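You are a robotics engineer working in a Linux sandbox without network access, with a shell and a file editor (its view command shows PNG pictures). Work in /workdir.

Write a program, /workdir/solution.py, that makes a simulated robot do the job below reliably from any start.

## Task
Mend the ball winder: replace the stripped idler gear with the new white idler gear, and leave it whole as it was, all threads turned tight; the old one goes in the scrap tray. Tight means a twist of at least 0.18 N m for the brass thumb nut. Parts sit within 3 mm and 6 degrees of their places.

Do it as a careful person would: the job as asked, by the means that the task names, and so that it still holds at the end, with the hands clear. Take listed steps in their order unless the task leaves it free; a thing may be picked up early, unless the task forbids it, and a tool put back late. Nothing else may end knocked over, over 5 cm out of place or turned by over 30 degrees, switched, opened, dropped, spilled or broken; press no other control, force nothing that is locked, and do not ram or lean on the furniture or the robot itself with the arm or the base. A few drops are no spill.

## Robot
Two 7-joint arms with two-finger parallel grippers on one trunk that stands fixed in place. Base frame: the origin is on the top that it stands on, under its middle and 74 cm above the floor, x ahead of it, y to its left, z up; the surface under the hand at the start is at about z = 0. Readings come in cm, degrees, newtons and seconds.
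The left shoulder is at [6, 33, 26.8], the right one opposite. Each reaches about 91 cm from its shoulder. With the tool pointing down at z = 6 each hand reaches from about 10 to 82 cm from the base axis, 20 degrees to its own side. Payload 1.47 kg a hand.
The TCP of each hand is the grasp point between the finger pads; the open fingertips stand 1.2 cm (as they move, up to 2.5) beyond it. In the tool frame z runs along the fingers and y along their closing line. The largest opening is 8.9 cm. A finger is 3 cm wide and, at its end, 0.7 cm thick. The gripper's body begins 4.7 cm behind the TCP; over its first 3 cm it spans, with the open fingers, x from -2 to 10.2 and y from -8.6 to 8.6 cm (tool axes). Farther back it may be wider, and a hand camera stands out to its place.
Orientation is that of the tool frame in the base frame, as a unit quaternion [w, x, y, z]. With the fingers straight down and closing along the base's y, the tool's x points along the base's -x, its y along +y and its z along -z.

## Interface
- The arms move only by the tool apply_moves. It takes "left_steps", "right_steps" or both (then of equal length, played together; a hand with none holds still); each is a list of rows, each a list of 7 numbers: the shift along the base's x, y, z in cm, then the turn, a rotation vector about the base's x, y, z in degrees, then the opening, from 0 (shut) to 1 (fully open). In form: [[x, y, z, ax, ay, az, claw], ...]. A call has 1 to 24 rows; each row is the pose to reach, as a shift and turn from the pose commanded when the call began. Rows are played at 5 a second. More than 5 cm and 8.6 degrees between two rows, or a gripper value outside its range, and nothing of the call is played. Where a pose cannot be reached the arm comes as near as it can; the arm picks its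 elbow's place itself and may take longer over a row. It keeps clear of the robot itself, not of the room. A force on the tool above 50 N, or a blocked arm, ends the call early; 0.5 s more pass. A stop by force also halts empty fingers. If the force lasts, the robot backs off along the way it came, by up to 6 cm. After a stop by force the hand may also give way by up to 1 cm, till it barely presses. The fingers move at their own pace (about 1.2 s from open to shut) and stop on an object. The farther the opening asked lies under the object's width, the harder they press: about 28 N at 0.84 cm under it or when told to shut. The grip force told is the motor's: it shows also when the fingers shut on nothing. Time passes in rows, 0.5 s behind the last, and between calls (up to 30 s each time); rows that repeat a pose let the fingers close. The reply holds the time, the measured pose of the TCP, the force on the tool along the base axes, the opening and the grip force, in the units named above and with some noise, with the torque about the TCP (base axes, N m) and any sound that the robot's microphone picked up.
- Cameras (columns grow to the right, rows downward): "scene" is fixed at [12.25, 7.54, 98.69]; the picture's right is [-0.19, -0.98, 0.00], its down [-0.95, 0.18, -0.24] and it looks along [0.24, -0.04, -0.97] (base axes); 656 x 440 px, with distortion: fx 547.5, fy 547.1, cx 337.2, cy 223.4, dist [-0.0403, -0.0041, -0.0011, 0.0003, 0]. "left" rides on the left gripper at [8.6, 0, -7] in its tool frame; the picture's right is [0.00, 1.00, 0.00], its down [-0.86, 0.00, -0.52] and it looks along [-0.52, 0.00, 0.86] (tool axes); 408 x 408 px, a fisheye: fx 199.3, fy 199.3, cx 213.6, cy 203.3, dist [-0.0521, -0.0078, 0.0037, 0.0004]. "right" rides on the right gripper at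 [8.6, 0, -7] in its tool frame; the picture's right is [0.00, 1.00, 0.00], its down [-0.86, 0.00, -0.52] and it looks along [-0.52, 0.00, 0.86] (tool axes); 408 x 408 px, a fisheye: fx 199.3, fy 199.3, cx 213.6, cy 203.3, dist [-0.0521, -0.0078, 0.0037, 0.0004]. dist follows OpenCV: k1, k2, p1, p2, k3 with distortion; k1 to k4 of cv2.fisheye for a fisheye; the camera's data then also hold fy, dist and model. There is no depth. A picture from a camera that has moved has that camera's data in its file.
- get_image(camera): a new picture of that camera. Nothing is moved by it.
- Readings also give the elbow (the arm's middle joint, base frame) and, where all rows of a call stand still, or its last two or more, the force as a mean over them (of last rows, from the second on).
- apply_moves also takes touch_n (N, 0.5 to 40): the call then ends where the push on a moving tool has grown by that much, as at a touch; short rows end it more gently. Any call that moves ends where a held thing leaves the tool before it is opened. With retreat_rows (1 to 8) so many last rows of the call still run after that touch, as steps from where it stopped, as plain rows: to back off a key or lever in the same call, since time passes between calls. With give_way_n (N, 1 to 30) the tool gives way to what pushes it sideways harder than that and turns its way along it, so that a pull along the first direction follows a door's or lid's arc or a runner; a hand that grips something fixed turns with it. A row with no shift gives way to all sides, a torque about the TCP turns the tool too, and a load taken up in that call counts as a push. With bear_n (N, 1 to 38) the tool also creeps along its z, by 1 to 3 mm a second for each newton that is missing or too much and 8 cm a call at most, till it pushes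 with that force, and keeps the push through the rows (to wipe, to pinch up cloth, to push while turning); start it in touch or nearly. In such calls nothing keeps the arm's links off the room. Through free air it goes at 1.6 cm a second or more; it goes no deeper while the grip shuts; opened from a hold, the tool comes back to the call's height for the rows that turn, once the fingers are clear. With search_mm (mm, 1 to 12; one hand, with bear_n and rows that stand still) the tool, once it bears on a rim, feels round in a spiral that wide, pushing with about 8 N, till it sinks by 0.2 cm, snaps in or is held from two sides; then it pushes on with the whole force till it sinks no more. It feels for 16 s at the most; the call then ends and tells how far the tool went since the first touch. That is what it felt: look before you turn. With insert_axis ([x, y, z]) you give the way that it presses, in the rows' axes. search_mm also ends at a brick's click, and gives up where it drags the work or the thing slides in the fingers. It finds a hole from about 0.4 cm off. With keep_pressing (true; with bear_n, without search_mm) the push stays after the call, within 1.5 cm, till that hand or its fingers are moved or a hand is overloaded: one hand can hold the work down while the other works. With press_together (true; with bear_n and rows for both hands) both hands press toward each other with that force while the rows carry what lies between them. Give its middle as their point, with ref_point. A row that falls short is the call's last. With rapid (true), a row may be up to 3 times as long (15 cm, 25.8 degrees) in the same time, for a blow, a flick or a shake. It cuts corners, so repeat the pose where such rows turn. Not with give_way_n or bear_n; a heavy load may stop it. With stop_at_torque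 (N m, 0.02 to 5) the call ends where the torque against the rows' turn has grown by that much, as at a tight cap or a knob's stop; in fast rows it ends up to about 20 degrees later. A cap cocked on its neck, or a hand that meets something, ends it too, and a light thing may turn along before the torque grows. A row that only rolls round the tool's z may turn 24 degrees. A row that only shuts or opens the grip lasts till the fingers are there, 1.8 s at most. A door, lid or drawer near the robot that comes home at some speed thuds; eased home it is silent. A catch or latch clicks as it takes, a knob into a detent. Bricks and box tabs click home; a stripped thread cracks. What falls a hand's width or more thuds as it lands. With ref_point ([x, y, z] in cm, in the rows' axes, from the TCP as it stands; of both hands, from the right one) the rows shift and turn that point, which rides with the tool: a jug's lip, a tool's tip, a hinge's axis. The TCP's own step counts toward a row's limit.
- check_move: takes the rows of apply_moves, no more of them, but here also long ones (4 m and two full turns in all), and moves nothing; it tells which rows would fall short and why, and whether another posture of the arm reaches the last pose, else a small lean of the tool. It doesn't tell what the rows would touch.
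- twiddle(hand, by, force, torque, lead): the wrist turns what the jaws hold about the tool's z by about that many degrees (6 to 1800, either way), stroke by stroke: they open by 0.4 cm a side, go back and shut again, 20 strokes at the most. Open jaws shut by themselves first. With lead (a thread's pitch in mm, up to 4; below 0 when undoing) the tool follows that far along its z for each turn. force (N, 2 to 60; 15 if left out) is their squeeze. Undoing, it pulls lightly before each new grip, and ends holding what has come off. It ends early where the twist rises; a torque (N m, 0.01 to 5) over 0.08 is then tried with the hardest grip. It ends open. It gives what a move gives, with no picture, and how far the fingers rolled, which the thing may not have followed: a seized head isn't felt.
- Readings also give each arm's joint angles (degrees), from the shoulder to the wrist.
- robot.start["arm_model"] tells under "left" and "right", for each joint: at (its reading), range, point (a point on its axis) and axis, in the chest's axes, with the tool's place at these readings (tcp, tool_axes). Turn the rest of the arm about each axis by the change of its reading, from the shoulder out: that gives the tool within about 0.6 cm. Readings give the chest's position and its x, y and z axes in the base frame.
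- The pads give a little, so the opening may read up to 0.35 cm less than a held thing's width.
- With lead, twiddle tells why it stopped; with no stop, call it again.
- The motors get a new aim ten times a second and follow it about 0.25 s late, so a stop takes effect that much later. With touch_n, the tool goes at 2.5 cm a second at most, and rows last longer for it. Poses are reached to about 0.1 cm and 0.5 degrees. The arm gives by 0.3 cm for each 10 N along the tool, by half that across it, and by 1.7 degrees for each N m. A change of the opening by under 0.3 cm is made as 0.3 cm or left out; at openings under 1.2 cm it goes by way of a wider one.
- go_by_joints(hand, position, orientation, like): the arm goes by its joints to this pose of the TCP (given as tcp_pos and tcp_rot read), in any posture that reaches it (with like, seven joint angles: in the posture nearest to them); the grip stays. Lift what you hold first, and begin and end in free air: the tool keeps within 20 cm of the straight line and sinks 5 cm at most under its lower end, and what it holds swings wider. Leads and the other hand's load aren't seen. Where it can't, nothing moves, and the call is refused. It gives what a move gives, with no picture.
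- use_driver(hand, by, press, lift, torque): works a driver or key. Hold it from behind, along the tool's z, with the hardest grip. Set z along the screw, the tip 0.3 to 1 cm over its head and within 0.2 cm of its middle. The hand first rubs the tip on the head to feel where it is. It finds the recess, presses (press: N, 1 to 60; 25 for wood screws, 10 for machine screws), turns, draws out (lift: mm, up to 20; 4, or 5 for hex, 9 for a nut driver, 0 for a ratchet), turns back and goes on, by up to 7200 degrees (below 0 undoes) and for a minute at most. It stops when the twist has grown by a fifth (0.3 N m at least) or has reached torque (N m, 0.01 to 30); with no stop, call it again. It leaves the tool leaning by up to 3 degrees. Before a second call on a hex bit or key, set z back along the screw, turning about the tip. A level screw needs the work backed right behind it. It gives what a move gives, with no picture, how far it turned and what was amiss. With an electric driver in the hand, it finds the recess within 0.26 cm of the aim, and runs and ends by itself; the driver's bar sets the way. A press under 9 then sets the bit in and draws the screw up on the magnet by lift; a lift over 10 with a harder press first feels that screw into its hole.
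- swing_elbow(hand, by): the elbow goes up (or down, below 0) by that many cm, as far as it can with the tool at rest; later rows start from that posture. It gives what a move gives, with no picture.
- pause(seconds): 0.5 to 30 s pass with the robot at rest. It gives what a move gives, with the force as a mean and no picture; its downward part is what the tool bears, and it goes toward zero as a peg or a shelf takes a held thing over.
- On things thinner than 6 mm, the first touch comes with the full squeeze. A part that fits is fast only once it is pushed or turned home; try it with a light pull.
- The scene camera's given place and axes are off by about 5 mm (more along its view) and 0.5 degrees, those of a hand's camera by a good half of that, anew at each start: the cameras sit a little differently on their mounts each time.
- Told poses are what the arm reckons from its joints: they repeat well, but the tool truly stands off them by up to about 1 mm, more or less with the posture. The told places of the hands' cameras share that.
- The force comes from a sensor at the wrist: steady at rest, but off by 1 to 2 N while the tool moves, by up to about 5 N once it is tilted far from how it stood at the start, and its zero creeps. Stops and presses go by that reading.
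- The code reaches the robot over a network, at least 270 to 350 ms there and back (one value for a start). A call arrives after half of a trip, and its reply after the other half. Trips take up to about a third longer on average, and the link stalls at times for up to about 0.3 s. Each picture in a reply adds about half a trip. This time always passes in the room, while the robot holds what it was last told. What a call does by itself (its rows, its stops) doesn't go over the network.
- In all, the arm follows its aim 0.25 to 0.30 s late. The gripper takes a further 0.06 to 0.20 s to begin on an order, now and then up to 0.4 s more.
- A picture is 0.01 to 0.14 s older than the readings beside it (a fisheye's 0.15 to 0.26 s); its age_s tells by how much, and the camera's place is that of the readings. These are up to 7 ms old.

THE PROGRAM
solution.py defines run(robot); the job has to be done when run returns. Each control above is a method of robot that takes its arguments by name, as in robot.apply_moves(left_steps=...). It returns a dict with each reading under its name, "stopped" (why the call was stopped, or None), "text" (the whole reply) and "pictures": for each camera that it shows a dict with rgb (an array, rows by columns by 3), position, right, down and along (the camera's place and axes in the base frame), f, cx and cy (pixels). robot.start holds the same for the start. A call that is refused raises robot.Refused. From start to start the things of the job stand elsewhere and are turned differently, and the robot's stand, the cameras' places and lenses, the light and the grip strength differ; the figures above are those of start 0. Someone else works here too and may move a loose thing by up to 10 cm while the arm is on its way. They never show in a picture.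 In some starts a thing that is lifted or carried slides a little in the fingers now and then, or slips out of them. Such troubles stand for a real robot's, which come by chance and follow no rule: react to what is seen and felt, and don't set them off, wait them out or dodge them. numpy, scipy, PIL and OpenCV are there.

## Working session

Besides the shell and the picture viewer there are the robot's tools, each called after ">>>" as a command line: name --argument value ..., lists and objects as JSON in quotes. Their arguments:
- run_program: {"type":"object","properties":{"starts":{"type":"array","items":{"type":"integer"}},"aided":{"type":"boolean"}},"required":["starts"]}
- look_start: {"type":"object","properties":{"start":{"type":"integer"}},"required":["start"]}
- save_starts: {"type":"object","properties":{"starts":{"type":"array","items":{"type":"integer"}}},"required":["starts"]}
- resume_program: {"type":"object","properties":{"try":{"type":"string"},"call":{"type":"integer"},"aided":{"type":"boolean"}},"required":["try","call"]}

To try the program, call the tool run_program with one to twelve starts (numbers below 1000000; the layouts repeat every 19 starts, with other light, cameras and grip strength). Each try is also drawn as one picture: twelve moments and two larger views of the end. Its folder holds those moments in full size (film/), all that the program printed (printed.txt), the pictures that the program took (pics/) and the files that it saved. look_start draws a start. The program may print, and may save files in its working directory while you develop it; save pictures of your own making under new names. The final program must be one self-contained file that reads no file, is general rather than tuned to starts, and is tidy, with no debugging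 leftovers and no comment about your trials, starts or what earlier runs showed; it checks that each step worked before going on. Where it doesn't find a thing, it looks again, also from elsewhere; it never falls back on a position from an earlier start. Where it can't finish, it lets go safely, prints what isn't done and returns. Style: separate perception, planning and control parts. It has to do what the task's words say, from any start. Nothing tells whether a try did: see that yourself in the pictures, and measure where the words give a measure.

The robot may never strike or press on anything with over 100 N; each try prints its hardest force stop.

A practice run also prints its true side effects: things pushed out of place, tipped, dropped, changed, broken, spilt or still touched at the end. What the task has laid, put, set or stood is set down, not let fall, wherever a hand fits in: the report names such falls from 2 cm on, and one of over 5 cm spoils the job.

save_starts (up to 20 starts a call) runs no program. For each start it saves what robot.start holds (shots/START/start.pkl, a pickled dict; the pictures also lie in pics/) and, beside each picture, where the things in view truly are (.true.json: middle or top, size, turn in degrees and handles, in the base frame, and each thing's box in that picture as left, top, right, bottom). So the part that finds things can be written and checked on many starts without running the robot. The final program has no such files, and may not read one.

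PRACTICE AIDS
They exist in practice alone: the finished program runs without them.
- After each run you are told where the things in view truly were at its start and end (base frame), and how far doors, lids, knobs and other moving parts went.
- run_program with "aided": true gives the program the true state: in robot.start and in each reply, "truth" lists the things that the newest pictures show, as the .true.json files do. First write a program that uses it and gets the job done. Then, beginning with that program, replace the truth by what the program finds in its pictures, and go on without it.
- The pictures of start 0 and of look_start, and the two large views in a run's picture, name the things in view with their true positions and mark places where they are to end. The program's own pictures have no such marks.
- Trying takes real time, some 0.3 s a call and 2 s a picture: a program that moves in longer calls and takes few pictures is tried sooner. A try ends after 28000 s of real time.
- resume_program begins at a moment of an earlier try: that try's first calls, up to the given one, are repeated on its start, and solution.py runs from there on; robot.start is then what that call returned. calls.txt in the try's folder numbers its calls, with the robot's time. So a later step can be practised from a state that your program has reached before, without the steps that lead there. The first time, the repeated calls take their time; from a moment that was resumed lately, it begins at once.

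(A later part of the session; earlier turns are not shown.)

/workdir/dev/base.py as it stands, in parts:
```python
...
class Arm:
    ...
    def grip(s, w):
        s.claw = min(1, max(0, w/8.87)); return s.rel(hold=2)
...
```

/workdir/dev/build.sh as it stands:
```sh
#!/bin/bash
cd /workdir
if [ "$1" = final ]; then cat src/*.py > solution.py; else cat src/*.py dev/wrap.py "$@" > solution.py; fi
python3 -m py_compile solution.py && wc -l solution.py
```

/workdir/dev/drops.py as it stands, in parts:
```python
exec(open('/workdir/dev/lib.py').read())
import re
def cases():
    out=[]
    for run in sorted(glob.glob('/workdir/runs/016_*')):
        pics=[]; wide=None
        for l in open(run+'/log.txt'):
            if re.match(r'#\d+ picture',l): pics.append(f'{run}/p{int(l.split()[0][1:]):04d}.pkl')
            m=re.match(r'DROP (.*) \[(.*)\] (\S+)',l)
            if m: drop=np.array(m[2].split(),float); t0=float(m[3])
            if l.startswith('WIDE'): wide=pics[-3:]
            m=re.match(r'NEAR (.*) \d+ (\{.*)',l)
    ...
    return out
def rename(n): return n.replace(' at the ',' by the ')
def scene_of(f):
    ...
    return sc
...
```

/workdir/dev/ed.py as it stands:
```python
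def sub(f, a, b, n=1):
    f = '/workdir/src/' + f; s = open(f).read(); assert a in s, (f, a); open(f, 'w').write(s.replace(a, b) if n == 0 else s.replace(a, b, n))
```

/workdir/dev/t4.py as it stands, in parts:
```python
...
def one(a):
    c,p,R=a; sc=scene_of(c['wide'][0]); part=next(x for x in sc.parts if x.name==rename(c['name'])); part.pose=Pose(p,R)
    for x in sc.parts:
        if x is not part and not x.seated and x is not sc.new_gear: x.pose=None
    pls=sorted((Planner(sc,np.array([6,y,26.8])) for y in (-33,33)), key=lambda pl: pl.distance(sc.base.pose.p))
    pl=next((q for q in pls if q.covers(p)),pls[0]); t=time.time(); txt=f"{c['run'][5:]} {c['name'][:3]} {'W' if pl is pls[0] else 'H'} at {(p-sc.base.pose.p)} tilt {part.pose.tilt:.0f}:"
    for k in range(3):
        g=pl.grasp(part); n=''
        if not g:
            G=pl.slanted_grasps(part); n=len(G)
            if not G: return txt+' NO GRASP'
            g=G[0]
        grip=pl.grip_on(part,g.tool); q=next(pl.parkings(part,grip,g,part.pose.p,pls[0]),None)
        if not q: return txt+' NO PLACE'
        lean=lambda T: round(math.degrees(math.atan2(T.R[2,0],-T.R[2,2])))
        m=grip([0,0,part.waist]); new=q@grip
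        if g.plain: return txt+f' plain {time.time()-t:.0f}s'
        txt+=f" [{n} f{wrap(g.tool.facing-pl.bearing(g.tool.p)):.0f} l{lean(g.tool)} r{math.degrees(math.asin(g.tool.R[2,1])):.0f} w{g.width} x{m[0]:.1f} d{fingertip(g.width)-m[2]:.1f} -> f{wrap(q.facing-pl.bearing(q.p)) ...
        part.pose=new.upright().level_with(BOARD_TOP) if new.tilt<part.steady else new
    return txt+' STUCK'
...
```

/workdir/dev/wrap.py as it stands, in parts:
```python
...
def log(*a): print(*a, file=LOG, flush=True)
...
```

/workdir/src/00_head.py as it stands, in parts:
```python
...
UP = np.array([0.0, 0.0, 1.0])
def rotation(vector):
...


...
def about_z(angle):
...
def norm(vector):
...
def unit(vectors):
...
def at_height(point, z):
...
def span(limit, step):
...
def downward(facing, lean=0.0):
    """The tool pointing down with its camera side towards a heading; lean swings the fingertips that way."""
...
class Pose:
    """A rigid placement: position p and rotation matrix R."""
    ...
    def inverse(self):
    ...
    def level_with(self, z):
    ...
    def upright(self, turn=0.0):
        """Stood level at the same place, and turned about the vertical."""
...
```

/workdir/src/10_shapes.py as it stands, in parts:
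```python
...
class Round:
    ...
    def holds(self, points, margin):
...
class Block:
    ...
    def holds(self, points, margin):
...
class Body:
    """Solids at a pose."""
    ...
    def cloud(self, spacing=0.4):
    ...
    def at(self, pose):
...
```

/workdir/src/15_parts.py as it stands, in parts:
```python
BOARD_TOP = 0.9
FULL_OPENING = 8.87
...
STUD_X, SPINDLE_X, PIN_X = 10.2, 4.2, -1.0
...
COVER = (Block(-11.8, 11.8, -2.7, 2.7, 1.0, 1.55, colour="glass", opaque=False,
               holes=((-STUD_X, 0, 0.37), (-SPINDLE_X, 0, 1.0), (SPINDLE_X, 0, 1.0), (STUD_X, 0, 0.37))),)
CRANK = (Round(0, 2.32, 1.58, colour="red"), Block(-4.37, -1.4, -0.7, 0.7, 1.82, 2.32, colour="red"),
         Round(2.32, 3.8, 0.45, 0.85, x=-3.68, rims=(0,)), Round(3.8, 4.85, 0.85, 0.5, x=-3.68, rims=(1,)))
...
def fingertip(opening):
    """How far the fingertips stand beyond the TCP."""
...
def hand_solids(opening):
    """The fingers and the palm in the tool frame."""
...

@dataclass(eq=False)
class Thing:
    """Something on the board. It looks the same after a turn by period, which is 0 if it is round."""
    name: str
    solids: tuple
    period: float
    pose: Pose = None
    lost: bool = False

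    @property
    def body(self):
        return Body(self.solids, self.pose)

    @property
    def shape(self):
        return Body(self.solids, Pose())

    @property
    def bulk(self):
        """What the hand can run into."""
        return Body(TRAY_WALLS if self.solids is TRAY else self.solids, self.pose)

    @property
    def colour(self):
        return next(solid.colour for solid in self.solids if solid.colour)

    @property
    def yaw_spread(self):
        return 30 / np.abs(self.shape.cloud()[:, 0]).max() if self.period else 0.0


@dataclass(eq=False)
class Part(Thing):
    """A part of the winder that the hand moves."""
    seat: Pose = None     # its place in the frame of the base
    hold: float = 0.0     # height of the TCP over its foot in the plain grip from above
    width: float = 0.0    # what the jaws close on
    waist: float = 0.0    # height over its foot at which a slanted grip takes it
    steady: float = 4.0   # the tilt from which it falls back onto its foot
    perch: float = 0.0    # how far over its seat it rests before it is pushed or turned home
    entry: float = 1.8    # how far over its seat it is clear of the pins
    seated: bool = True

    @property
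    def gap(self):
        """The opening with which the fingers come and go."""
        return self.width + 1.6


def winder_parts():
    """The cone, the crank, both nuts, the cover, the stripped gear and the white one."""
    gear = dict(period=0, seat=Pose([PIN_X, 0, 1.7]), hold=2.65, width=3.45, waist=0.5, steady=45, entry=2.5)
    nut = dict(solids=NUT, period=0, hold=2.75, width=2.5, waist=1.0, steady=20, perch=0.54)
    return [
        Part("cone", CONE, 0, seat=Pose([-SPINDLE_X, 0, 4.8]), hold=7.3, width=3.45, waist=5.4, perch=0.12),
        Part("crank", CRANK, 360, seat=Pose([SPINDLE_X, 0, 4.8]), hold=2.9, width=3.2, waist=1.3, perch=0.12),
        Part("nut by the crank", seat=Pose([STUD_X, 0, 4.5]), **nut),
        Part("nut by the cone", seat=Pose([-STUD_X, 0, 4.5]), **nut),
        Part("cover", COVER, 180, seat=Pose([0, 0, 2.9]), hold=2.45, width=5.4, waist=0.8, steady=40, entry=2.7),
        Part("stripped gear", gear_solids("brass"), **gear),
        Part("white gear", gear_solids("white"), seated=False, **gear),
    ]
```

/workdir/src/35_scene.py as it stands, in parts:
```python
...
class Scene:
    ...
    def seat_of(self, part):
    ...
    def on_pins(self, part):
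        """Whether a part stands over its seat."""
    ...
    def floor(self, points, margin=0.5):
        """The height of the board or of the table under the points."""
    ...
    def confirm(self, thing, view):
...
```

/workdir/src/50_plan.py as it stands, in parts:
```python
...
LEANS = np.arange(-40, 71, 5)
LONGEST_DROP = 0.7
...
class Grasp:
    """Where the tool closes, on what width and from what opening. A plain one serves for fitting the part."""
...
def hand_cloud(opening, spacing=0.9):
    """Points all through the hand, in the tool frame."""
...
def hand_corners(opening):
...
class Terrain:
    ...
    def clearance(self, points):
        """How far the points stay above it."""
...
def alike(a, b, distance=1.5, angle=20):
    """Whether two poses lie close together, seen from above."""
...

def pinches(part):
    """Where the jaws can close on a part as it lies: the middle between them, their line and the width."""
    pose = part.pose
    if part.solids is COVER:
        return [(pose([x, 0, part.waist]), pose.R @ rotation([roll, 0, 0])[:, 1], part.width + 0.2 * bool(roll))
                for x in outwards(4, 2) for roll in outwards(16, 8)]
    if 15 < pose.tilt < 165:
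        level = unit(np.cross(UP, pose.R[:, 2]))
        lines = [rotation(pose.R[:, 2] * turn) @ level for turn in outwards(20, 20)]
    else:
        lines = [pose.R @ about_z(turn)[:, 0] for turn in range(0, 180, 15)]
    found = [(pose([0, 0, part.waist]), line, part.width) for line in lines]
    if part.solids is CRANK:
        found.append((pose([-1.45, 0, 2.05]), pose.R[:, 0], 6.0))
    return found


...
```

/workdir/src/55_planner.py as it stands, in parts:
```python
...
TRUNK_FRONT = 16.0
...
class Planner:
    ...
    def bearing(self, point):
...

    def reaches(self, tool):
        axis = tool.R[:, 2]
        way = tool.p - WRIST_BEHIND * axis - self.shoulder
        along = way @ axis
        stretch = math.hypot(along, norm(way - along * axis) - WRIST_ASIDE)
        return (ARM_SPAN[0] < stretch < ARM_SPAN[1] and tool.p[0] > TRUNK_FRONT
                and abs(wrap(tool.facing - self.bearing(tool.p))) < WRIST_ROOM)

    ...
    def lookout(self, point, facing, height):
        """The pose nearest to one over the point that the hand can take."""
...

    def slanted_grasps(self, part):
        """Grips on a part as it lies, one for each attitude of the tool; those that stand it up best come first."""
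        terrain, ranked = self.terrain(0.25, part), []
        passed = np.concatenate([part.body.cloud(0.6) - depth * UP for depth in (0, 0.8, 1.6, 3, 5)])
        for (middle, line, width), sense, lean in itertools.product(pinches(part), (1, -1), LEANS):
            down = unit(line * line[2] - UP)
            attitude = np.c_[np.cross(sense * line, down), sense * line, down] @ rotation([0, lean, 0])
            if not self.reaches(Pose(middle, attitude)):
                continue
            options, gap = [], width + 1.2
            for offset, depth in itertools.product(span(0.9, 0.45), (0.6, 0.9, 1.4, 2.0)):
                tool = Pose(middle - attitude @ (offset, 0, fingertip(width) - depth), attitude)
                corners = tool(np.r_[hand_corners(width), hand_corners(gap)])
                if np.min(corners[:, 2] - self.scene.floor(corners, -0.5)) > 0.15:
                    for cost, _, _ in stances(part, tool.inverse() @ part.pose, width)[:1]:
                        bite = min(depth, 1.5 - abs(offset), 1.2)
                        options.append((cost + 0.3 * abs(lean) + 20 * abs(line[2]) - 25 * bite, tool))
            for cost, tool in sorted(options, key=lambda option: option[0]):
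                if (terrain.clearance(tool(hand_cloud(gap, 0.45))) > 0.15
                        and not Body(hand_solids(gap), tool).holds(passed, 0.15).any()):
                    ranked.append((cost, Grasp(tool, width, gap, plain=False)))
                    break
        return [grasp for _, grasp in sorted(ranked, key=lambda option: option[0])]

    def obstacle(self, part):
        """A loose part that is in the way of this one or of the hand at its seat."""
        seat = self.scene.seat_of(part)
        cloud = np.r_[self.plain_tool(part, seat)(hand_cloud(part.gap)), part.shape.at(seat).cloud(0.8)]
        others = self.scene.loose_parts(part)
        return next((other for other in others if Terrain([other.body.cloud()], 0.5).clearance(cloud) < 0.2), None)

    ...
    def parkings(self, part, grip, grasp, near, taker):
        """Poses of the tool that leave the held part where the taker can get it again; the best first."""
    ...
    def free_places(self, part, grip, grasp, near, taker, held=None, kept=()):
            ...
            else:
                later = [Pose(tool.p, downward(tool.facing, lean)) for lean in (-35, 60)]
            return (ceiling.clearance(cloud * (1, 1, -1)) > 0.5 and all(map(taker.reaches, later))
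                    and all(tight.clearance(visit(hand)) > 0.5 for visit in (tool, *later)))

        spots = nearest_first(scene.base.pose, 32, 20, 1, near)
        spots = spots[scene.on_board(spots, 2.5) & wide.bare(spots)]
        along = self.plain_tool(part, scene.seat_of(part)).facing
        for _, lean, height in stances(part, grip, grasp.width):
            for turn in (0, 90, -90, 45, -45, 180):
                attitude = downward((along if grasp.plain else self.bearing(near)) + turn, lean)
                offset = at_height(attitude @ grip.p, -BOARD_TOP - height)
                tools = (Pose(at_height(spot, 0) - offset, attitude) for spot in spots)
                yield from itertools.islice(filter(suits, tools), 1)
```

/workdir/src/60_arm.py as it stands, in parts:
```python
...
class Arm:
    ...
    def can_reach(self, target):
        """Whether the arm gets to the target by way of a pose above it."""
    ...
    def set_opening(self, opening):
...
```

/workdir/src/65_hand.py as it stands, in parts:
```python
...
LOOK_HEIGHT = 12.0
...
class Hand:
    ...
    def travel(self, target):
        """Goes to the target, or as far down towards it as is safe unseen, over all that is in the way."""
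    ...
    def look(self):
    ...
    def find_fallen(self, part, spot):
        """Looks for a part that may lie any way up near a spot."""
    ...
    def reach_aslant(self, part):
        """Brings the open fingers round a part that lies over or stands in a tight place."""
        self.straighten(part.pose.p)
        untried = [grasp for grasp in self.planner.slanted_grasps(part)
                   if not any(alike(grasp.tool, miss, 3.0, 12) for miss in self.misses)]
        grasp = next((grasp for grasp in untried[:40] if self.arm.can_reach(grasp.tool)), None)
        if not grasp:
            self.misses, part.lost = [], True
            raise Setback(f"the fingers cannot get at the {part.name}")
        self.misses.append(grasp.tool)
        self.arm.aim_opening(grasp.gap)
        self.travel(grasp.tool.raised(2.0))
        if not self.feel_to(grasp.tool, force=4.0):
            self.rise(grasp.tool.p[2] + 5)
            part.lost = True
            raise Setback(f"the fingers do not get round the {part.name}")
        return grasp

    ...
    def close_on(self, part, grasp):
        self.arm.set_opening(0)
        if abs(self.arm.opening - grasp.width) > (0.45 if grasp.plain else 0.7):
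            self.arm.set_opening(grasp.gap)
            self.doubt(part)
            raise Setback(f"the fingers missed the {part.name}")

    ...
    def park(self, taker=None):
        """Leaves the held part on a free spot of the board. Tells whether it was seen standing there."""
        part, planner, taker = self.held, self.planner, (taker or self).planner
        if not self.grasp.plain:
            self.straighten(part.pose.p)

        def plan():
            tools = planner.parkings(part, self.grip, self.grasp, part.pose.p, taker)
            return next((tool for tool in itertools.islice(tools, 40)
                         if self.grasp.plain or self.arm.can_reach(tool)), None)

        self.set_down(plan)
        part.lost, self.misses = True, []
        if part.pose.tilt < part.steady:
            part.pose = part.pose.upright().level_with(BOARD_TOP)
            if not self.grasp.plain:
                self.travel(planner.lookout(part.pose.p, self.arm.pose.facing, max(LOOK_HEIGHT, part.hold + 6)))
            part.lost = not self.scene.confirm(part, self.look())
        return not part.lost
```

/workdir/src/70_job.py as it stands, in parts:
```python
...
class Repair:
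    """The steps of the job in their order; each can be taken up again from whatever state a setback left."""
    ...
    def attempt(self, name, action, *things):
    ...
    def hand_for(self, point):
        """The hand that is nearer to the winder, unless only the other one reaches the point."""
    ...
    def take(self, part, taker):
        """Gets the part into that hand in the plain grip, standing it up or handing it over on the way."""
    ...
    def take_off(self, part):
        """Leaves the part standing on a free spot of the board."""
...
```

```bash
cd /workdir; python3 - <<'E'
exec(open('dev/ed.py').read())
s=open('src/50_plan.py').read()
a=s.index('def pinches(part):')
s=s[:a]+'''@dataclass
class Pinch:
    """A line along which the jaws can close, and the points at which each may meet the part."""
    line: np.ndarray
    contacts: np.ndarray
    cost: float = 0.0

    @property
    def middle(self):
        return self.contacts.mean(axis=(0, 1))

    @property
    def across(self):
        return np.diff(self.contacts.mean(axis=1), axis=0)[0]

    @property
    def width(self):
        return round(abs(float(self.across @ self.line)), 1)

    def bites(self, tool, shifts):
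        """How far inside the edges of the pads the contacts lie, for each shift of the tool along its axes."""
        x, _, z = np.moveaxis(tool.inverse()(self.contacts) - shifts[:, None, None], -1, 0)
        return np.minimum(1.5 - np.abs(x), fingertip(self.width) - z).max(axis=2).min(axis=1)


def outer_pinch(points, line, cost):
    """The pinch on the outermost of the points, between which the part may yet turn."""
    along = points @ line
    sides = along < along.min() + 0.05, along > along.max() - 0.05
    return Pinch(line, np.array([[points[side].mean(axis=0)] for side in sides]), cost)


def pinches(part):
    """The ways in which the jaws can close on a part as it lies."""
    pose = part.pose
    band = np.linspace(*part.band, 5)[:, None] * pose.R[:, 2]

    def square(middle, line):
        return Pinch(line, np.array([middle + band + side * part.width / 2 * line for side in (-1, 1)]))

    if part.solids is COVER:
        sections = [pose([(x, y, z) for y in (-2.7, 2.7) for z in (0, 1.55)]) for x in span(6, 2)]
        return [*(square(pose([x, 0, 0]), pose.R[:, 1]) for x in span(6, 2)),
                *(outer_pinch(section, pose.R @ rotation([roll, 0, 0])[:, 1], 20)
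                  for section in sections for roll in (-24, -16, -8, 8, 16, 24))]
    level = [about_z(turn)[:, 0] for turn in range(0, 180, 15)]
    if 15 < pose.tilt < 165:
        lines = [rotation(pose.R[:, 2] * turn) @ unit(np.cross(UP, pose.R[:, 2])) for turn in span(20, 20)]
    else:
        lines = [pose.R @ line for line in level]
    found = [square(pose.p, line) for line in lines]
    if part.solids is CRANK:
        ends = pose([[(1.58, 0, z) for z in (1.6, 1.9, 2.2)], [(-4.37, y, 2.07) for y in (-0.3, 0, 0.3)]])
        found += [Pinch(pose.R @ about_z(turn)[:, 0], ends, 10) for turn in span(10, 10)]
    outer = [outer_pinch(part.body.corners(), line, 200) for line in level]
    return found + [pinch for pinch in outer if pinch.width > 0.85 * norm(pinch.across)]


def stances(part, grip, width, shifts):
    """The leans of the tool with which it may bring a held part down to a floor.

    Gives the leans, and their costs and the tool's heights for each shift of the tool against the part.
    A part that cannot be stood up is best laid on its side, from where the next grip can stand it up.
    """
    axis = grip.R[:, 2]
    leans = np.r_[np.clip(math.degrees(math.atan2(axis[0], -axis[2])), LEANS[0], LEANS[-1]), LEANS]
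    ups = np.c_[np.sin(np.radians(leans)), np.zeros(len(leans)), -np.cos(np.radians(leans))]
    tilts = np.degrees(np.arccos(np.clip(ups @ axis, -1, 1)))
    depths = shifts @ ups.T - (np.r_[part.shape.at(grip).corners(), [grip.p]] @ ups.T).min(axis=0)
    drops = np.maximum(0.1 - (hand_corners(width) @ ups.T).min(axis=0) - depths, 0)
    costs = np.where(tilts < part.steady, tilts, 100 + np.abs(tilts - 90)) + 20 * drops + 0.2 * np.abs(leans)
    return leans, np.where(drops < LONGEST_DROP, costs, np.inf), depths + drops


'''
open('src/50_plan.py','w').write(s)
s=open('src/55_planner.py').read()
a=s.index('    def slanted_grasps('); b=s.index('    def obstacle(')
s=s[:a]+'''    def slanted_grasps(self, part):
        """Grips on a part as it lies, one for each attitude of the tool; those that stand it up best come first."""
        shifts = np.array([(x, 0, z) for x in span(1.8, 0.3) for z in np.arange(-0.3, 2.4, 0.3)])
        options = []
        for pinch, sense, lean in itertools.product(pinches(part), (1, -1), LEANS):
            line, width = sense * pinch.line, pinch.width
            down = unit(line * line[2] - UP)
            attitude = np.c_[np.cross(line, down), line, down] @ rotation([0, lean, 0])
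            tool = Pose(pinch.middle - fingertip(width) * attitude[:, 2], attitude)
            if not self.reaches(tool, front=9):
                continue
            corners = tool(np.r_[hand_corners(width), hand_corners(width + 1.2)])
            room = np.min(corners[:, 2] - self.scene.floor(corners, -0.5)) + shifts @ attitude[2]
            bites = pinch.bites(tool, shifts)
            costs = stances(part, tool.inverse() @ part.pose, width, shifts)[1].min(axis=1)
            costs += pinch.cost + 0.3 * abs(lean) + 20 * abs(line[2]) - 40 * np.minimum(bites, 1.1)
            costs += 4 * np.linalg.norm(tool(shifts + fingertip(width) * UP) - part.pose([0, 0, part.waist]), axis=1)
            usable = (room > 0.15) & (bites > 0.45) & np.isfinite(costs)
            options += [(cost, tool, shift, width) for cost, shift in zip(costs[usable], shifts[usable])]
        terrain, used = self.terrain(0.25, part), set()
        passed = np.concatenate([part.body.cloud(0.6) - depth * UP for depth in (0, 0.8, 1.6, 3, 5)])
        for _, unshifted, shift, width in sorted(options, key=lambda option: option[0]):
            tool, gap = unshifted @ Pose(shift), width + 1.2
            if (unshifted not in used and terrain.clearance(tool(hand_cloud(gap, 0.45))) > 0.15
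                    and not Body(hand_solids(gap), tool).holds(passed, 0.15).any()):
                used.add(unshifted)
                yield Grasp(tool, width, gap, plain=False)

'''+s[b:]
open('src/55_planner.py','w').write(s)
sub('55_planner.py','def reaches(self, tool):','def reaches(self, tool, front=TRUNK_FRONT):')
sub('55_planner.py','tool.p[0] > TRUNK_FRONT','tool.p[0] > front')
sub('55_planner.py','''        for _, lean, height in stances(part, grip, grasp.width):
''','''        leans, (costs,), (heights,) = stances(part, grip, grasp.width, np.zeros((1, 3)))
        for _, lean, height in sorted(option for option in zip(costs, leans, heights) if option[0] < np.inf):
''')
sub('15_parts.py','''    waist: float = 0.0    # height over its foot at which a slanted grip takes it
''','''    band: tuple = ()      # between which heights over its foot the jaws can take it
''')
sub('15_parts.py','''        return self.width + 1.6
''','''        return self.width + 1.6

    @property
    def waist(self):
        return sum(self.band) / 2
''')
sub('15_parts.py','waist=0.5, steady=45','band=(0.2, 0.8), steady=45')
sub('15_parts.py','waist=1.0, steady=20','band=(0.7, 1.3), steady=20')
sub('15_parts.py','''hold=7.3, width=3.45, waist=5.4, perch=0.12),
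        Part("crank", CRANK, 360, seat=Pose([SPINDLE_X, 0, 4.8]), hold=2.9, width=3.2, waist=1.3, perch=0.12),''','''hold=7.3, width=3.45, band=(4.9, 5.9), steady=5,
             perch=0.12),
        Part("crank", CRANK, 360, seat=Pose([SPINDLE_X, 0, 4.8]), hold=2.9, width=3.2, band=(0.6, 1.9), steady=15,
             perch=0.12),''')
sub('15_parts.py','''width=5.4, waist=0.8, steady=40, entry=2.7),''','''width=5.4, band=(0.3, 1.3), steady=40,
             entry=2.7),''')
sub('15_parts.py','steady: float = 4.0 ','steady: float = 0.0 ')
sub('65_hand.py','''        untried = [grasp for grasp in self.planner.slanted_grasps(part)
                   if not any(alike(grasp.tool, miss, 3.0, 12) for miss in self.misses)]
        grasp = next((grasp for grasp in untried[:40] if self.arm.can_reach(grasp.tool)), None)
''','''        untried = (grasp for grasp in self.planner.slanted_grasps(part)
                   if not any(alike(grasp.tool, miss, 3.0, 12) for miss in self.misses))
        grasp = next((grasp for grasp in itertools.islice(untried, 60) if self.arm.can_reach(grasp.tool)), None)
''')
sub('65_hand.py','''        part.lost, self.misses = True, []
        if part.pose.tilt < part.steady:
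            part.pose = part.pose.upright().level_with(BOARD_TOP)
            if not self.grasp.plain:
                self.travel(planner.lookout(part.pose.p, self.arm.pose.facing, max(LOOK_HEIGHT, part.hold + 6)))
            part.lost = not self.scene.confirm(part, self.look())
        return not part.lost
''','''        part.lost, self.misses = True, []
        if self.grasp.plain:
            part.pose = part.pose.upright().level_with(BOARD_TOP)
            part.lost = not self.scene.confirm(part, self.look())
        if part.lost:
            self.find_fallen(part, part.pose.p)
        return not part.lost and part.pose.tilt < 1
''')
sub('65_hand.py','''        if abs(self.arm.opening - grasp.width) > (0.45 if grasp.plain else 0.7):
''','''        excess = self.arm.opening - grasp.width
        if excess > 0.45 or excess < (-0.45 if grasp.plain else -0.45 * grasp.width):
''')
E
sed -i 's/G=pl.slanted_grasps(part); n=len(G)/G=list(itertools.islice(pl.slanted_grasps(part),30)); n=len(G)/' dev/t4.py
OMP_NUM_THREADS=1 python3 dev/t4.py
```

```text
0 con W at [-10.18   2.65   3.23] tilt 102: [30 f-73 l70 r-20 w3.4 x-0.6 d0.3 -> f17 l-33 t0 z0.0 17cm] plain 1s
3 con W at [-13.67   6.05   3.19] tilt 107: [30 f77 l-40 r0 w3.4 x-0.3 d0.9 -> f-6 l67 t0 z0.0 14cm] plain 0s
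4 con W at [ 5.34 -4.57  3.23] tilt 102: [30 f-2 l0 r0 w3.4 x0.0 d1.2 -> f-47 l10 t92 z-0.0 31cm] [30 f-46 l-25 r0 w3.4 x-0.3 d0.9 -> f-1 l67 t0 z0.0 2cm] plain 1s
5 con W at [-23.21 -15.63   2.3 ] tilt 102: [30 f-24 l60 r20 w3.4 x-0.9 d0.9 -> f-18 l-40 t3 z-0.0 13cm] plain 1s
2 cov W at [4.05 0.88 1.44] tilt 32: NO GRASP
3 cov W at [-4.84  1.52  1.45] tilt 32: [15 f-113 l15 r-16 w5.6 x-4.8 d1.7 -> f76 l10 t17 z0.0 20cm] plain 1s
5 cov W at [-5.75 -0.47  0.84] tilt 19: [30 f-43 l0 r-19 w5.4 x-0.0 d0.3 -> f-38 l0 t0 z1.0 22cm] plain 1s
9 cov W at [ 6.63 -0.8   1.44] tilt 32: [30 f-73 l0 r16 w5.6 x-0.0 d0.9 -> f-47 l-5 t17 z-0.0 26cm] plain 1s
1 cra W at [12.43 -2.87  1.54] tilt 91: [8 f35 l45 r0 w3.2 x-0.0 d0.0 -> f-41 l45 t91 z0.0 28cm] [30 f-41 l-15 r3 w5.9 x0.1 d1.0 -> f-5 l70 t6 z0.6 2cm] plain 1s
12 cra W at [11.12 -8.49  1.56] tilt 90: [12 f128 l0 r0 w6.0 x1.1 d1.3 -> f41 l0 t90 z-0.0 26cm] [30 f-128 l-30 r-3 w5.9 x-0.2 d0.4 -> f1 l60 t0 z0.2 2cm] plain 1s
3 cra W at [11.19 -3.96  0.57] tilt 23: [30 f-127 l0 r0 w3.2 x0.0 d0.6 -> f-42 l-23 t0 z0.0 29cm] plain 1s
4 cra W at [12.41  3.67  1.48] tilt 90: [9 f132 l0 r0 w3.2 x-1.2 d1.2 -> f-31 l0 t90 z0.0 22cm] [30 f-34 l55 r20 w3.2 x-0.6 d0.0 -> f0 l-35 t0 z0.0 0cm] plain 1s
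5 cra W at [13.59  0.94  2.81] tilt 154: [21 f127 l5 r9 w3.2 x-0.6 d0.3 -> f-42 l-40 t110 z-0.0 33cm] [30 f-45 l0 r0 w3.2 x-0.3 d0.9 -> f91 l-20 t90 z0.0 0cm] [30 f90 l0 r0 w3.2 x-1.2 d1.2 -> f90 l0 t90 z-0.0 0cm] STUCK
0 nut W at [  3.13 -14.71   1.29] tilt 97: NO GRASP
0 nut W at [ 6.25 -7.92  0.  ] tilt 0: [30 f37 l0 r-0 w2.5 x-0.6 d0.6 -> f17 l0 t0 z-0.0 14cm] plain 1s
1 nut W at [11.74 -2.41  1.49] tilt 179: [8 f116 l0 r-0 w2.5 x-0.3 d0.3 -> f-40 l70 t109 z0.0 27cm] [30 f-37 l-20 r0 w2.5 x-0.3 d0.6 -> f-6 l70 t19 z0.2 4cm] plain 1s
12 nut W at [8.6  9.77 1.51] tilt 179: [22 f113 l0 r-0 w2.5 x-0.3 d0.3 -> f-23 l70 t109 z0.0 16cm] [30 f-21 l-20 r0 w2.5 x-0.3 d0.6 -> f-3 l70 t19 z0.2 3cm] plain 1s
2 nut W at [6.68 6.54 1.15] tilt 90: [30 f62 l-5 r0 w2.5 x-0.9 d0.6 -> f-19 l70 t15 z-0.0 12cm] plain 0s
3 nut W at [5.71 4.89 0.47] tilt 47: [11 f-22 l30 r0 w2.7 x-0.6 d0.6 -> f-30 l-20 t90 z0.1 20cm] [30 f-56 l-5 r0 w2.5 x-0.6 d0.9 -> f0 l70 t15 z0.1 0cm] plain 1s
4 nut W at [-5.1   5.14  1.16] tilt 93: [8 f-27 l0 r0 w2.5 x0.9 d0.9 -> f-24 l0 t93 z0.0 15cm] [30 f-25 l70 r0 w2.5 x-0.6 d0.6 -> f0 l-15 t8 z0.1 0cm] plain 1s
5 nut W at [  1.78 -18.27   1.47] tilt 179: [7 f124 l0 r-0 w2.5 x-0.3 d0.3 -> f11 l70 t109 z-0.0 11cm] [30 f10 l-20 r0 w2.5 x-0.3 d0.6 -> f1 l70 t19 z0.2 1cm] plain 1s
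9 nut W at [  3.42 -14.88   1.88] tilt 144: [15 f-23 l-5 r12 w2.5 x0.3 d0.3 -> f-71 l50 t91 z0.4 39cm] [30 f-67 l-15 r0 w2.5 x-0.6 d0.9 -> f-3 l70 t6 z0.2 3cm] plain 1s
0 whi W at [ 2.48 -6.54  3.71] tilt 128: [30 f-123 l0 r16 w3.4 x0.9 d0.9 -> f19 l-40 t90 z-0.0 14cm] [30 f20 l70 r0 w3.5 x-0.3 d0.9 -> f0 l0 t20 z-0.0 0cm] plain 2s
12 whi W at [11.83 -2.38  1.94] tilt 130: [30 f-23 l50 r0 w3.5 x-0.3 d0.6 -> f-44 l-35 t45 z0.0 30cm] plain 1s
3 whi H at [-9.79 -7.17  0.84] tilt 29: [30 f66 l25 r0 w3.4 x-0.3 d0.6 -> f-2 l0 t4 z0.1 10cm] plain 0s
```

```bash
cd /workdir; python3 - <<'E'
exec(open('dev/ed.py').read())
sub('55_planner.py','np.arange(-0.3, 2.4, 0.3)','np.arange(-0.3, 2.2, 0.15)')
sub('55_planner.py','(bites > 0.45)','(bites > 0.35)')
E
OMP_NUM_THREADS=1 python3 dev/t4.py | grep -E "nut|cov"
cat > dev/e_slip.py <<'E'

# deliberate drops, to practise the recovery
def slip_steps(self):
    scene = self.scene
    rng = np.random.default_rng(int(abs(self.robot.start['right_tcp_pos'][0]) * 1000 + abs(self.robot.start['left_tcp_pos'][1]) * 10) + SEED)
    done = set()
    def drop(part, k):
        if (part.name, k) not in done:
            hand = self.hand_for(scene.base.pose.p); arm = hand.arm
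            self.take(part, hand); done.add((part.name, k))
            seat = scene.seat_of(part)
            if not scene.on_pins(part): far = part.pose.p
            else: far = (next(hand.planner.parkings(part, hand.grip, hand.grasp, part.pose.p, hand.planner)) @ hand.grip).p
            spot = seat.p + rng.uniform(0.25, 0.9) * (far - seat.p)
            tilt = rng.uniform(0, 6) if (part is scene.cover or rng.random() < 0.3) else rng.uniform(15, 40)
            R = downward(hand.planner.bearing(spot) + rng.uniform(-90, 90) if not part.period else arm.pose.facing, tilt)
            hand.travel(Pose(at_height(spot, seat.p[2] + part.entry + part.hold + rng.uniform(0, 1)), R))
            log('  DROP', part.name, part.pose.p, tilt)
            arm.set_opening(FULL_OPENING); hand.held = None; part.lost = True; part.pose = part.pose.level_with(BOARD_TOP)
        self.take_off(part)
    steps = _steps(self)[:4]
    for part, n in zip((scene.cone, scene.crank, *scene.nuts, scene.cover, scene.old_gear, scene.new_gear), COUNTS):
        steps += [(f'drop {part.name} {k}', drop, part, k) for k in range(n)] if n else [('off', self.take_off, part)]
    return steps
_steps = Repair.steps; Repair.steps = slip_steps
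def slip_run(self):
    for step in self.steps():
        if not self.attempt(*step): print('FAILED', step[0]); log('!! FAILED', step[0])
Repair.run = slip_run
SEED = 0; COUNTS = (1, 1, 2, 2, 1, 1, 1)
E
dev/build.sh dev/e_slip.py
```

```text
2 cov W at [4.05 0.88 1.44] tilt 32: [2 f-57 l-5 r16 w5.6 x0.9 d0.5 -> f-24 l0 t17 z0.0 16cm] plain 2s
3 cov W at [-4.84  1.52  1.45] tilt 32: [30 f-122 l5 r-16 w5.6 x-0.3 d0.5 -> f81 l0 t17 z0.0 20cm] plain 1s
5 cov W at [-5.75 -0.47  0.84] tilt 19: [30 f-43 l0 r-19 w5.4 x-0.0 d0.3 -> f-38 l0 t0 z1.0 22cm] plain 1s
9 cov W at [ 6.63 -0.8   1.44] tilt 32: [30 f-73 l0 r16 w5.6 x-0.0 d0.9 -> f-47 l-5 t17 z-0.0 26cm] plain 1s
0 nut W at [  3.13 -14.71   1.29] tilt 97: NO GRASP
0 nut W at [ 6.25 -7.92  0.  ] tilt 0: [30 f37 l0 r-0 w2.5 x-0.6 d0.6 -> f17 l0 t0 z-0.0 14cm] plain 1s
1 nut W at [11.74 -2.41  1.49] tilt 179: [30 f116 l0 r-0 w2.5 x-0.3 d0.3 -> f-40 l70 t109 z0.0 27cm] [30 f-37 l-20 r0 w2.5 x-0.3 d0.6 -> f-6 l70 t19 z0.2 4cm] plain 1s
12 nut W at [8.6  9.77 1.51] tilt 179: [30 f113 l0 r-0 w2.5 x-0.3 d0.3 -> f-23 l70 t109 z0.0 16cm] [30 f-21 l-20 r0 w2.5 x-0.3 d0.6 -> f-3 l70 t19 z0.2 3cm] plain 1s
2 nut W at [6.68 6.54 1.15] tilt 90: [30 f62 l-5 r0 w2.5 x-0.9 d0.7 -> f-19 l70 t15 z-0.0 13cm] plain 0s
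3 nut W at [5.71 4.89 0.47] tilt 47: [17 f-22 l30 r0 w2.7 x-0.6 d0.6 -> f-30 l-20 t90 z0.1 20cm] [30 f-56 l-5 r0 w2.5 x-0.6 d1.0 -> f1 l70 t15 z0.1 1cm] plain 1s
4 nut W at [-5.1   5.14  1.16] tilt 93: [10 f-27 l0 r0 w2.5 x0.9 d0.9 -> f-24 l0 t93 z0.0 15cm] [30 f-25 l70 r0 w2.5 x-0.6 d0.5 -> f0 l-15 t8 z0.0 0cm] plain 1s
5 nut W at [  1.78 -18.27   1.47] tilt 179: [30 f124 l0 r-0 w2.5 x-0.3 d0.3 -> f11 l70 t109 z-0.0 11cm] [30 f10 l-20 r0 w2.5 x-0.3 d0.6 -> f1 l70 t19 z0.2 1cm] plain 1s
9 nut W at [  3.42 -14.88   1.88] tilt 144: [30 f-23 l0 r12 w2.5 x-0.9 d0.2 -> f-72 l55 t91 z0.0 39cm] [30 f-68 l-5 r0 w2.5 x-0.6 d0.9 -> f-3 l70 t16 z0.1 3cm] plain 1s
2199 solution.py
```

>>> run_program --starts '[1,2,5,10]' --aided true

```text
start 1: the program ran to its end; ended at 775 s after 383 calls; force stops 0; side effects: none; picture: runs/020_start1/film.png
truly, at the start (base frame, cm): drive gear middle [35.5, -23.8, 4.2], turned -90.0 degrees; cone pinion middle [35.5, -32.2, 4.2], turned -90.0 degrees; white idler gear middle [39.5, -48.2, 2.0], turned 156.0 degrees; gear cover middle [35.5, -28.0, 4.6], turned -90.0 degrees; brass thumb nut middle [35.5, -17.8, 6.2], turned -90.0 degrees; brass thumb nut middle [35.5, -38.2, 6.2], turned -90.0 degrees; winder crank middle [34.1, -23.8, 8.1], turned -90.0 degrees; winding cone middle [35.5, -32.2, 10.1], turned -90.0 degrees; stripped idler gear middle [35.5, -29.0, 3.7], turned -90.0 degrees; scrap tray top [44.5, -58.0, 1.3], turned -90.0 degrees; scrap tray middle [44.5, -58.0, 1.9], turned -90.0 degrees; ball winder base middle [35.5, -28.0, 4.0], turned -90.0 degrees; brown project board middle [38.5, -28.0, 0.5], turned -90.0 degrees; winder leaflet middle [67.5, -28.0, 13.3], turned -90.0 degrees
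truly, at the end (base frame, cm): drive gear middle [35.5, -23.8, 4.2], turned -90.0 degrees; cone pinion middle [35.5, -32.2, 4.2], turned -90.0 degrees; white idler gear middle [39.5, -48.2, 2.0], turned 156.0 degrees; gear cover middle [35.5, -28.0, 4.6], turned -90.0 degrees; brass thumb nut middle [24.7, 4.1, 1.7], turned -141.0 degrees; brass thumb nut middle [35.5, -38.2, 6.2], turned -90.0 degrees; winder crank middle [25.7, -17.1, 3.3], turned 41.0 degrees; winding cone middle [37.9, 0.9, 5.3], turned -144.0 degrees; stripped idler gear middle [35.5, -29.0, 3.7], turned -90.0 degrees; scrap tray top [44.5, -58.0, 1.3], turned -90.0 degrees; canvas basket middle [36.0, 33.4, 3.5], turned -90.0 degrees; yellow jumper middle [36.2, 33.6, 2.8], its own corners (two of the hem, then the upper outer ends) [[45.9, 32.3, 1.0], [27.7, 24.6, 0.8], [31.6, 32.0, 0.8], [35.7, 39.0, 0.9]], the middle of its top edge [37.7, 26.8, 0.6], 20% lying open; ball winder base middle [35.5, -28.0, 4.0], turned -90.0 degrees; brown project board middle [38.5, -28.0, 0.5], turned -90.0 degrees
 nut by the crank 1: the hand cannot reach its aim
FAILED drop nut by the crank 1
While drop nut by the cone 0: the hand cannot reach its aim
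While drop nut by the cone 0: the hand cannot reach its aim
While drop nut by the cone 0: the hand cannot reach its aim
While drop nut by the cone 0: the hand cannot reach its aim
While drop nut by the cone 0: the hand cannot reach its aim
While drop nut by the cone 0: the hand cannot reach its aim
While drop nut by the cone 0: the hand cannot reach its aim
While drop nut by the cone 0: the hand cannot reach its aim
FAILED drop nut by the cone 0
While drop nut by the cone 1: the hand cannot reach its aim
While drop nut by the cone 1: the hand cannot reach its aim
While drop nut by the cone 1: the hand cannot reach its aim
While drop nut by the cone 1: the hand cannot reach its aim
While drop nut by the cone 1: the hand cannot reach its aim
While drop nut by the cone 1: the hand cannot reach its aim
While drop nut by the cone 1: the hand cannot reach its aim
While drop nut by the cone 1: the hand cannot reach its aim
FAILED drop nut by the cone 1
While drop cover 0: the hand cannot reach its aim
While drop cover 0: the hand cannot reach its aim
While drop cover 0: the hand cannot reach its aim
While drop cover 0: the hand cannot reach its aim
While drop cover 0: the hand cannot reach its aim
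While drop cover 0: the hand cannot reach its aim
While drop cover 0: the hand cannot reach its aim
While drop cover 0: the hand cannot reach its aim
FAILED drop cover 0
While drop stripped gear 0: the hand cannot reach its aim
While drop stripped gear 0: the hand cannot reach its aim
While drop stripped gear 0: the hand cannot reach its aim
While drop stripped gear 0: the hand cannot reach its aim
While drop stripped gear 0: the hand cannot reach its aim
While drop stripped gear 0: the hand cannot reach its aim
While drop stripped gear 0: the hand cannot reach its aim
While drop stripped gear 0: the hand cannot reach its aim
FAILED drop stripped gear 0
While drop white gear 0: the hand cannot reach its aim
While drop white gear 0: the hand cannot reach its aim
While drop white gear 0: the hand cannot reach its aim
While drop white gear 0: the hand cannot reach its aim
While drop white gear 0: the hand cannot reach its aim
While drop white gear 0: the hand cannot reach its aim
While drop white gear 0: the hand cannot reach its aim
While drop white gear 0: the hand cannot reach its aim
FAILED drop white gear 0
time 774.6 calls 383

start 2: the program ran to its end; ended at 514 s after 229 calls; force stops 0; side effects: none; picture: runs/020_start2/film.png
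truly, at the start (base frame, cm): drive gear middle [35.5, 16.2, 4.2], turned -90.0 degrees; cone pinion middle [35.5, 7.8, 4.2], turned -90.0 degrees; white idler gear middle [36.9, -9.0, 2.0], turned 178.0 degrees; gear cover middle [35.5, 12.0, 4.6], turned -90.0 degrees; brass thumb nut middle [35.5, 22.2, 6.2], turned -90.0 degrees; brass thumb nut middle [35.5, 1.8, 6.2], turned -90.0 degrees; winder crank middle [34.1, 16.2, 8.1], turned -90.0 degrees; winding cone middle [35.5, 7.8, 10.1], turned -90.0 degrees; stripped idler gear middle [35.5, 11.0, 3.7], turned -90.0 degrees; scrap tray top [44.5, -18.0, 1.3], turned -90.0 degrees; scrap tray middle [44.5, -18.0, 1.9], turned -90.0 degrees; ball winder base middle [35.5, 12.0, 4.0], turned -90.0 degrees; brown project board middle [38.5, 12.0, 0.5], turned -90.0 degrees; winder leaflet middle [67.5, 12.0, 13.3], turned -90.0 degrees
truly, at the end (base frame, cm): drive gear middle [35.5, 16.2, 4.2], turned -90.0 degrees; cone pinion middle [35.5, 7.8, 4.2], turned -90.0 degrees; white idler gear middle [36.9, -9.0, 2.0], turned 178.0 degrees; gear cover middle [35.5, 12.0, 4.6], turned -90.0 degrees; brass thumb nut middle [35.5, 22.2, 6.2], turned -90.0 degrees; brass thumb nut middle [35.5, 1.8, 6.2], turned -90.0 degrees; winder crank middle [34.1, 16.2, 8.1], turned -90.0 degrees; winding cone middle [18.3, 27.4, 2.3], turned 174.0 degrees; stripped idler gear middle [35.5, 11.0, 3.7], turned -90.0 degrees; scrap tray top [44.5, -18.0, 1.3], turned -90.0 degrees; ball winder base middle [35.5, 12.0, 4.0], turned -90.0 degrees; brown project board middle [38.5, 12.0, 0.5], turned -90.0 degrees; yellow jumper middle [36.2, 73.6, 2.8], its own corners (two of the hem, then the upper outer ends) [[45.9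, 72.3, 1.0], [27.7, 64.6, 0.8], [31.6, 72.0, 0.8], [35.7, 79.0, 0.9]], the middle of its top edge [37.7, 66.8, 0.6], 20% lying open; canvas basket middle [36.0, 73.4, 3.5], turned -90.0 degrees
 nut by the crank 1: the hand cannot reach its aim
FAILED drop nut by the crank 1
While drop nut by the cone 0: the hand cannot reach its aim
While drop nut by the cone 0: the hand cannot reach its aim
While drop nut by the cone 0: the hand cannot reach its aim
While drop nut by the cone 0: the hand cannot reach its aim
While drop nut by the cone 0: the hand cannot reach its aim
While drop nut by the cone 0: the hand cannot reach its aim
While drop nut by the cone 0: the hand cannot reach its aim
While drop nut by the cone 0: the hand cannot reach its aim
FAILED drop nut by the cone 0
While drop nut by the cone 1: the hand cannot reach its aim
While drop nut by the cone 1: the hand cannot reach its aim
While drop nut by the cone 1: the hand cannot reach its aim
While drop nut by the cone 1: the hand cannot reach its aim
While drop nut by the cone 1: the hand cannot reach its aim
While drop nut by the cone 1: the hand cannot reach its aim
While drop nut by the cone 1: the hand cannot reach its aim
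While drop nut by the cone 1: the hand cannot reach its aim
FAILED drop nut by the cone 1
While drop cover 0: the hand cannot reach its aim
While drop cover 0: the hand cannot reach its aim
While drop cover 0: the hand cannot reach its aim
While drop cover 0: the hand cannot reach its aim
While drop cover 0: the hand cannot reach its aim
While drop cover 0: the hand cannot reach its aim
While drop cover 0: the hand cannot reach its aim
While drop cover 0: the hand cannot reach its aim
FAILED drop cover 0
While drop stripped gear 0: the hand cannot reach its aim
While drop stripped gear 0: the hand cannot reach its aim
While drop stripped gear 0: the hand cannot reach its aim
While drop stripped gear 0: the hand cannot reach its aim
While drop stripped gear 0: the hand cannot reach its aim
While drop stripped gear 0: the hand cannot reach its aim
While drop stripped gear 0: the hand cannot reach its aim
While drop stripped gear 0: the hand cannot reach its aim
FAILED drop stripped gear 0
While drop white gear 0: the hand cannot reach its aim
While drop white gear 0: the hand cannot reach its aim
While drop white gear 0: the hand cannot reach its aim
While drop white gear 0: the hand cannot reach its aim
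While drop white gear 0: the hand cannot reach its aim
While drop white gear 0: the hand cannot reach its aim
While drop white gear 0: the hand cannot reach its aim
While drop white gear 0: the hand cannot reach its aim
FAILED drop white gear 0
time 513.8 calls 229

start 5: the program ran to its end; ended at 825 s after 728 calls; force stops 0; side effects: bw cone is still touched; picture: runs/020_start5/film.png
truly, at the start (base frame, cm): drive gear middle [35.5, 16.2, 4.2], turned -90.0 degrees; cone pinion middle [35.5, 7.8, 4.2], turned -90.0 degrees; white idler gear middle [45.3, 9.0, 2.0], turned -95.0 degrees; gear cover middle [35.5, 12.0, 4.6], turned -90.0 degrees; brass thumb nut middle [35.5, 22.2, 6.2], turned -90.0 degrees; brass thumb nut middle [35.5, 1.8, 6.2], turned -90.0 degrees; winder crank middle [34.1, 16.2, 8.1], turned -90.0 degrees; winding cone middle [35.5, 7.8, 10.1], turned -90.0 degrees; stripped idler gear middle [35.5, 11.0, 3.7], turned -90.0 degrees; scrap tray top [44.5, -18.0, 1.3], turned -90.0 degrees; ball winder base middle [35.5, 12.0, 4.0], turned -90.0 degrees; brown project board middle [38.5, 12.0, 0.5], turned -90.0 degrees; scrap tray middle [44.5, -18.0, 1.9], turned -90.0 degrees; winder leaflet middle [68.0, 7.1, 13.3], turned -90.0 degrees
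truly, at the end (base frame, cm): drive gear middle [35.5, 16.2, 4.2], turned -90.0 degrees; cone pinion middle [35.5, 7.8, 4.2], turned -90.0 degrees; white idler gear middle [45.3, 9.0, 2.0], turned -95.0 degrees; gear cover middle [35.5, 12.0, 4.6], turned -90.0 degrees; brass thumb nut middle [35.5, 22.2, 6.2], turned -90.0 degrees; brass thumb nut middle [35.5, 1.8, 6.2], turned -90.0 degrees; winder crank middle [34.1, 16.2, 8.1], turned -90.0 degrees; winding cone middle [16.7, 20.0, 10.1], turned 3.0 degrees; stripped idler gear middle [35.5, 11.0, 3.7], turned -90.0 degrees; scrap tray top [44.5, -18.0, 1.3], turned -90.0 degrees; ball winder base middle [35.5, 12.0, 4.0], turned -90.0 degrees; brown project board middle [38.5, 12.0, 0.5], turned -90.0 degrees
 nut by the crank 1: the hand cannot reach its aim
FAILED drop nut by the crank 1
While drop nut by the cone 0: the hand cannot reach its aim
While drop nut by the cone 0: the hand cannot reach its aim
While drop nut by the cone 0: the hand cannot reach its aim
While drop nut by the cone 0: the hand cannot reach its aim
While drop nut by the cone 0: the hand cannot reach its aim
While drop nut by the cone 0: the hand cannot reach its aim
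While drop nut by the cone 0: the hand cannot reach its aim
While drop nut by the cone 0: the hand cannot reach its aim
FAILED drop nut by the cone 0
While drop nut by the cone 1: the hand cannot reach its aim
While drop nut by the cone 1: the hand cannot reach its aim
While drop nut by the cone 1: the hand cannot reach its aim
While drop nut by the cone 1: the hand cannot reach its aim
While drop nut by the cone 1: the hand cannot reach its aim
While drop nut by the cone 1: the hand cannot reach its aim
While drop nut by the cone 1: the hand cannot reach its aim
While drop nut by the cone 1: the hand cannot reach its aim
FAILED drop nut by the cone 1
While drop cover 0: the hand cannot reach its aim
While drop cover 0: the hand cannot reach its aim
While drop cover 0: the hand cannot reach its aim
While drop cover 0: the hand cannot reach its aim
While drop cover 0: the hand cannot reach its aim
While drop cover 0: the hand cannot reach its aim
While drop cover 0: the hand cannot reach its aim
While drop cover 0: the hand cannot reach its aim
FAILED drop cover 0
While drop stripped gear 0: the hand cannot reach its aim
While drop stripped gear 0: the hand cannot reach its aim
While drop stripped gear 0: the hand cannot reach its aim
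While drop stripped gear 0: the hand cannot reach its aim
While drop stripped gear 0: the hand cannot reach its aim
While drop stripped gear 0: the hand cannot reach its aim
While drop stripped gear 0: the hand cannot reach its aim
While drop stripped gear 0: the hand cannot reach its aim
FAILED drop stripped gear 0
While drop white gear 0: the hand cannot reach its aim
While drop white gear 0: the hand cannot reach its aim
While drop white gear 0: the hand cannot reach its aim
While drop white gear 0: the hand cannot reach its aim
While drop white gear 0: the hand cannot reach its aim
While drop white gear 0: the hand cannot reach its aim
While drop white gear 0: the hand cannot reach its aim
While drop white gear 0: the hand cannot reach its aim
FAILED drop white gear 0
time 824.5 calls 728

start 10: the program ran to its end; ended at 2173 s after 904 calls; force stops 1, the hardest at 50 N; side effects: none; picture: runs/020_start10/film.png
truly, at the start (base frame, cm): drive gear middle [30.5, -28.8, 4.2], turned -90.0 degrees; cone pinion middle [30.5, -37.2, 4.2], turned -90.0 degrees; white idler gear middle [38.3, -50.7, 2.0], turned 88.0 degrees; gear cover middle [30.5, -33.0, 4.6], turned -90.0 degrees; brass thumb nut middle [30.5, -22.8, 6.2], turned -90.0 degrees; brass thumb nut middle [30.5, -43.2, 6.2], turned -90.0 degrees; winder crank middle [29.1, -28.8, 8.1], turned -90.0 degrees; winding cone middle [30.5, -37.2, 10.1], turned -90.0 degrees; stripped idler gear middle [30.5, -34.0, 3.7], turned -90.0 degrees; scrap tray top [39.5, -63.0, 1.3], turned -90.0 degrees; winder leaflet middle [62.6, -32.3, 13.3], turned -90.0 degrees; scrap tray middle [39.5, -63.0, 1.9], turned -90.0 degrees; ball winder base middle [30.5, -33.0, 4.0],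 turned -90.0 degrees; brown project board middle [33.5, -33.0, 0.5], turned -90.0 degrees
truly, at the end (base frame, cm): drive gear middle [30.5, -28.8, 4.2], turned -90.0 degrees; cone pinion middle [30.5, -37.2, 4.2], turned -90.0 degrees; white idler gear middle [37.1, -45.1, 2.0], turned 89.0 degrees; gear cover middle [41.4, -32.8, 1.7], turned 91.0 degrees; brass thumb nut middle [34.0, -19.2, 2.1], turned -93.0 degrees; brass thumb nut middle [26.5, -49.1, 1.7], turned 114.0 degrees; winder crank middle [21.0, -18.0, 3.3], turned -90.0 degrees; winding cone middle [33.2, -0.8, 5.3], turned -141.0 degrees; stripped idler gear middle [37.3, -13.8, 2.0], turned 173.0 degrees; scrap tray top [39.5, -63.0, 1.3], turned -90.0 degrees; ball winder base middle [30.5, -33.0, 4.0], turned -90.0 degrees; brown project board middle [33.5, -33.0, 0.5], turned -90.0 degrees; scrap tray middle [39.5, -63.0, 1.9], turned -90.0 degrees; winder leaflet middle [62.6, -32.3, 13.3], turned -90.0 degrees; yellow jumper middle [31.2, 28.6, 2.8], its own corners (two of the hem, then the upper outer ends) [[40.9, 27.3, 1.0], [22.7, 19.6, 0.8], [26.6, 27.0, 0.8], [30.7, 34.0, 0.9]], the middle of its top edge [32.7, 21.8, 0.6], 20% lying open; canvas basket middle [31.0, 28.4, 3.5], turned -90.0 degrees
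While drop crank 0: the hand cannot reach its aim
While drop nut by the crank 1: the fingers cannot get at the nut by the crank
While drop nut by the crank 1: the fingers cannot get at the nut by the crank
While drop nut by the crank 1: the fingers cannot get at the nut by the crank
While drop nut by the crank 1: the fingers cannot get at the nut by the crank
While drop nut by the crank 1: the fingers cannot get at the nut by the crank
While drop nut by the crank 1: the fingers cannot get at the nut by the crank
While drop nut by the crank 1: the fingers cannot get at the nut by the crank
While drop nut by the crank 1: the fingers cannot get at the nut by the crank
FAILED drop nut by the crank 1
While drop nut by the cone 0: the fingers do not get round the nut by the cone
While drop white gear 0: the fingers cannot get at the white gear
While drop white gear 0: the fingers cannot get at the white gear
While drop white gear 0: the fingers cannot get at the white gear
While drop white gear 0: the fingers cannot get at the white gear
While drop white gear 0: the fingers cannot get at the white gear
While drop white gear 0: the fingers cannot get at the white gear
While drop white gear 0: the fingers cannot get at the white gear
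While drop white gear 0: the fingers cannot get at the white gear
FAILED drop white gear 0
time 2172.6 calls 904
```

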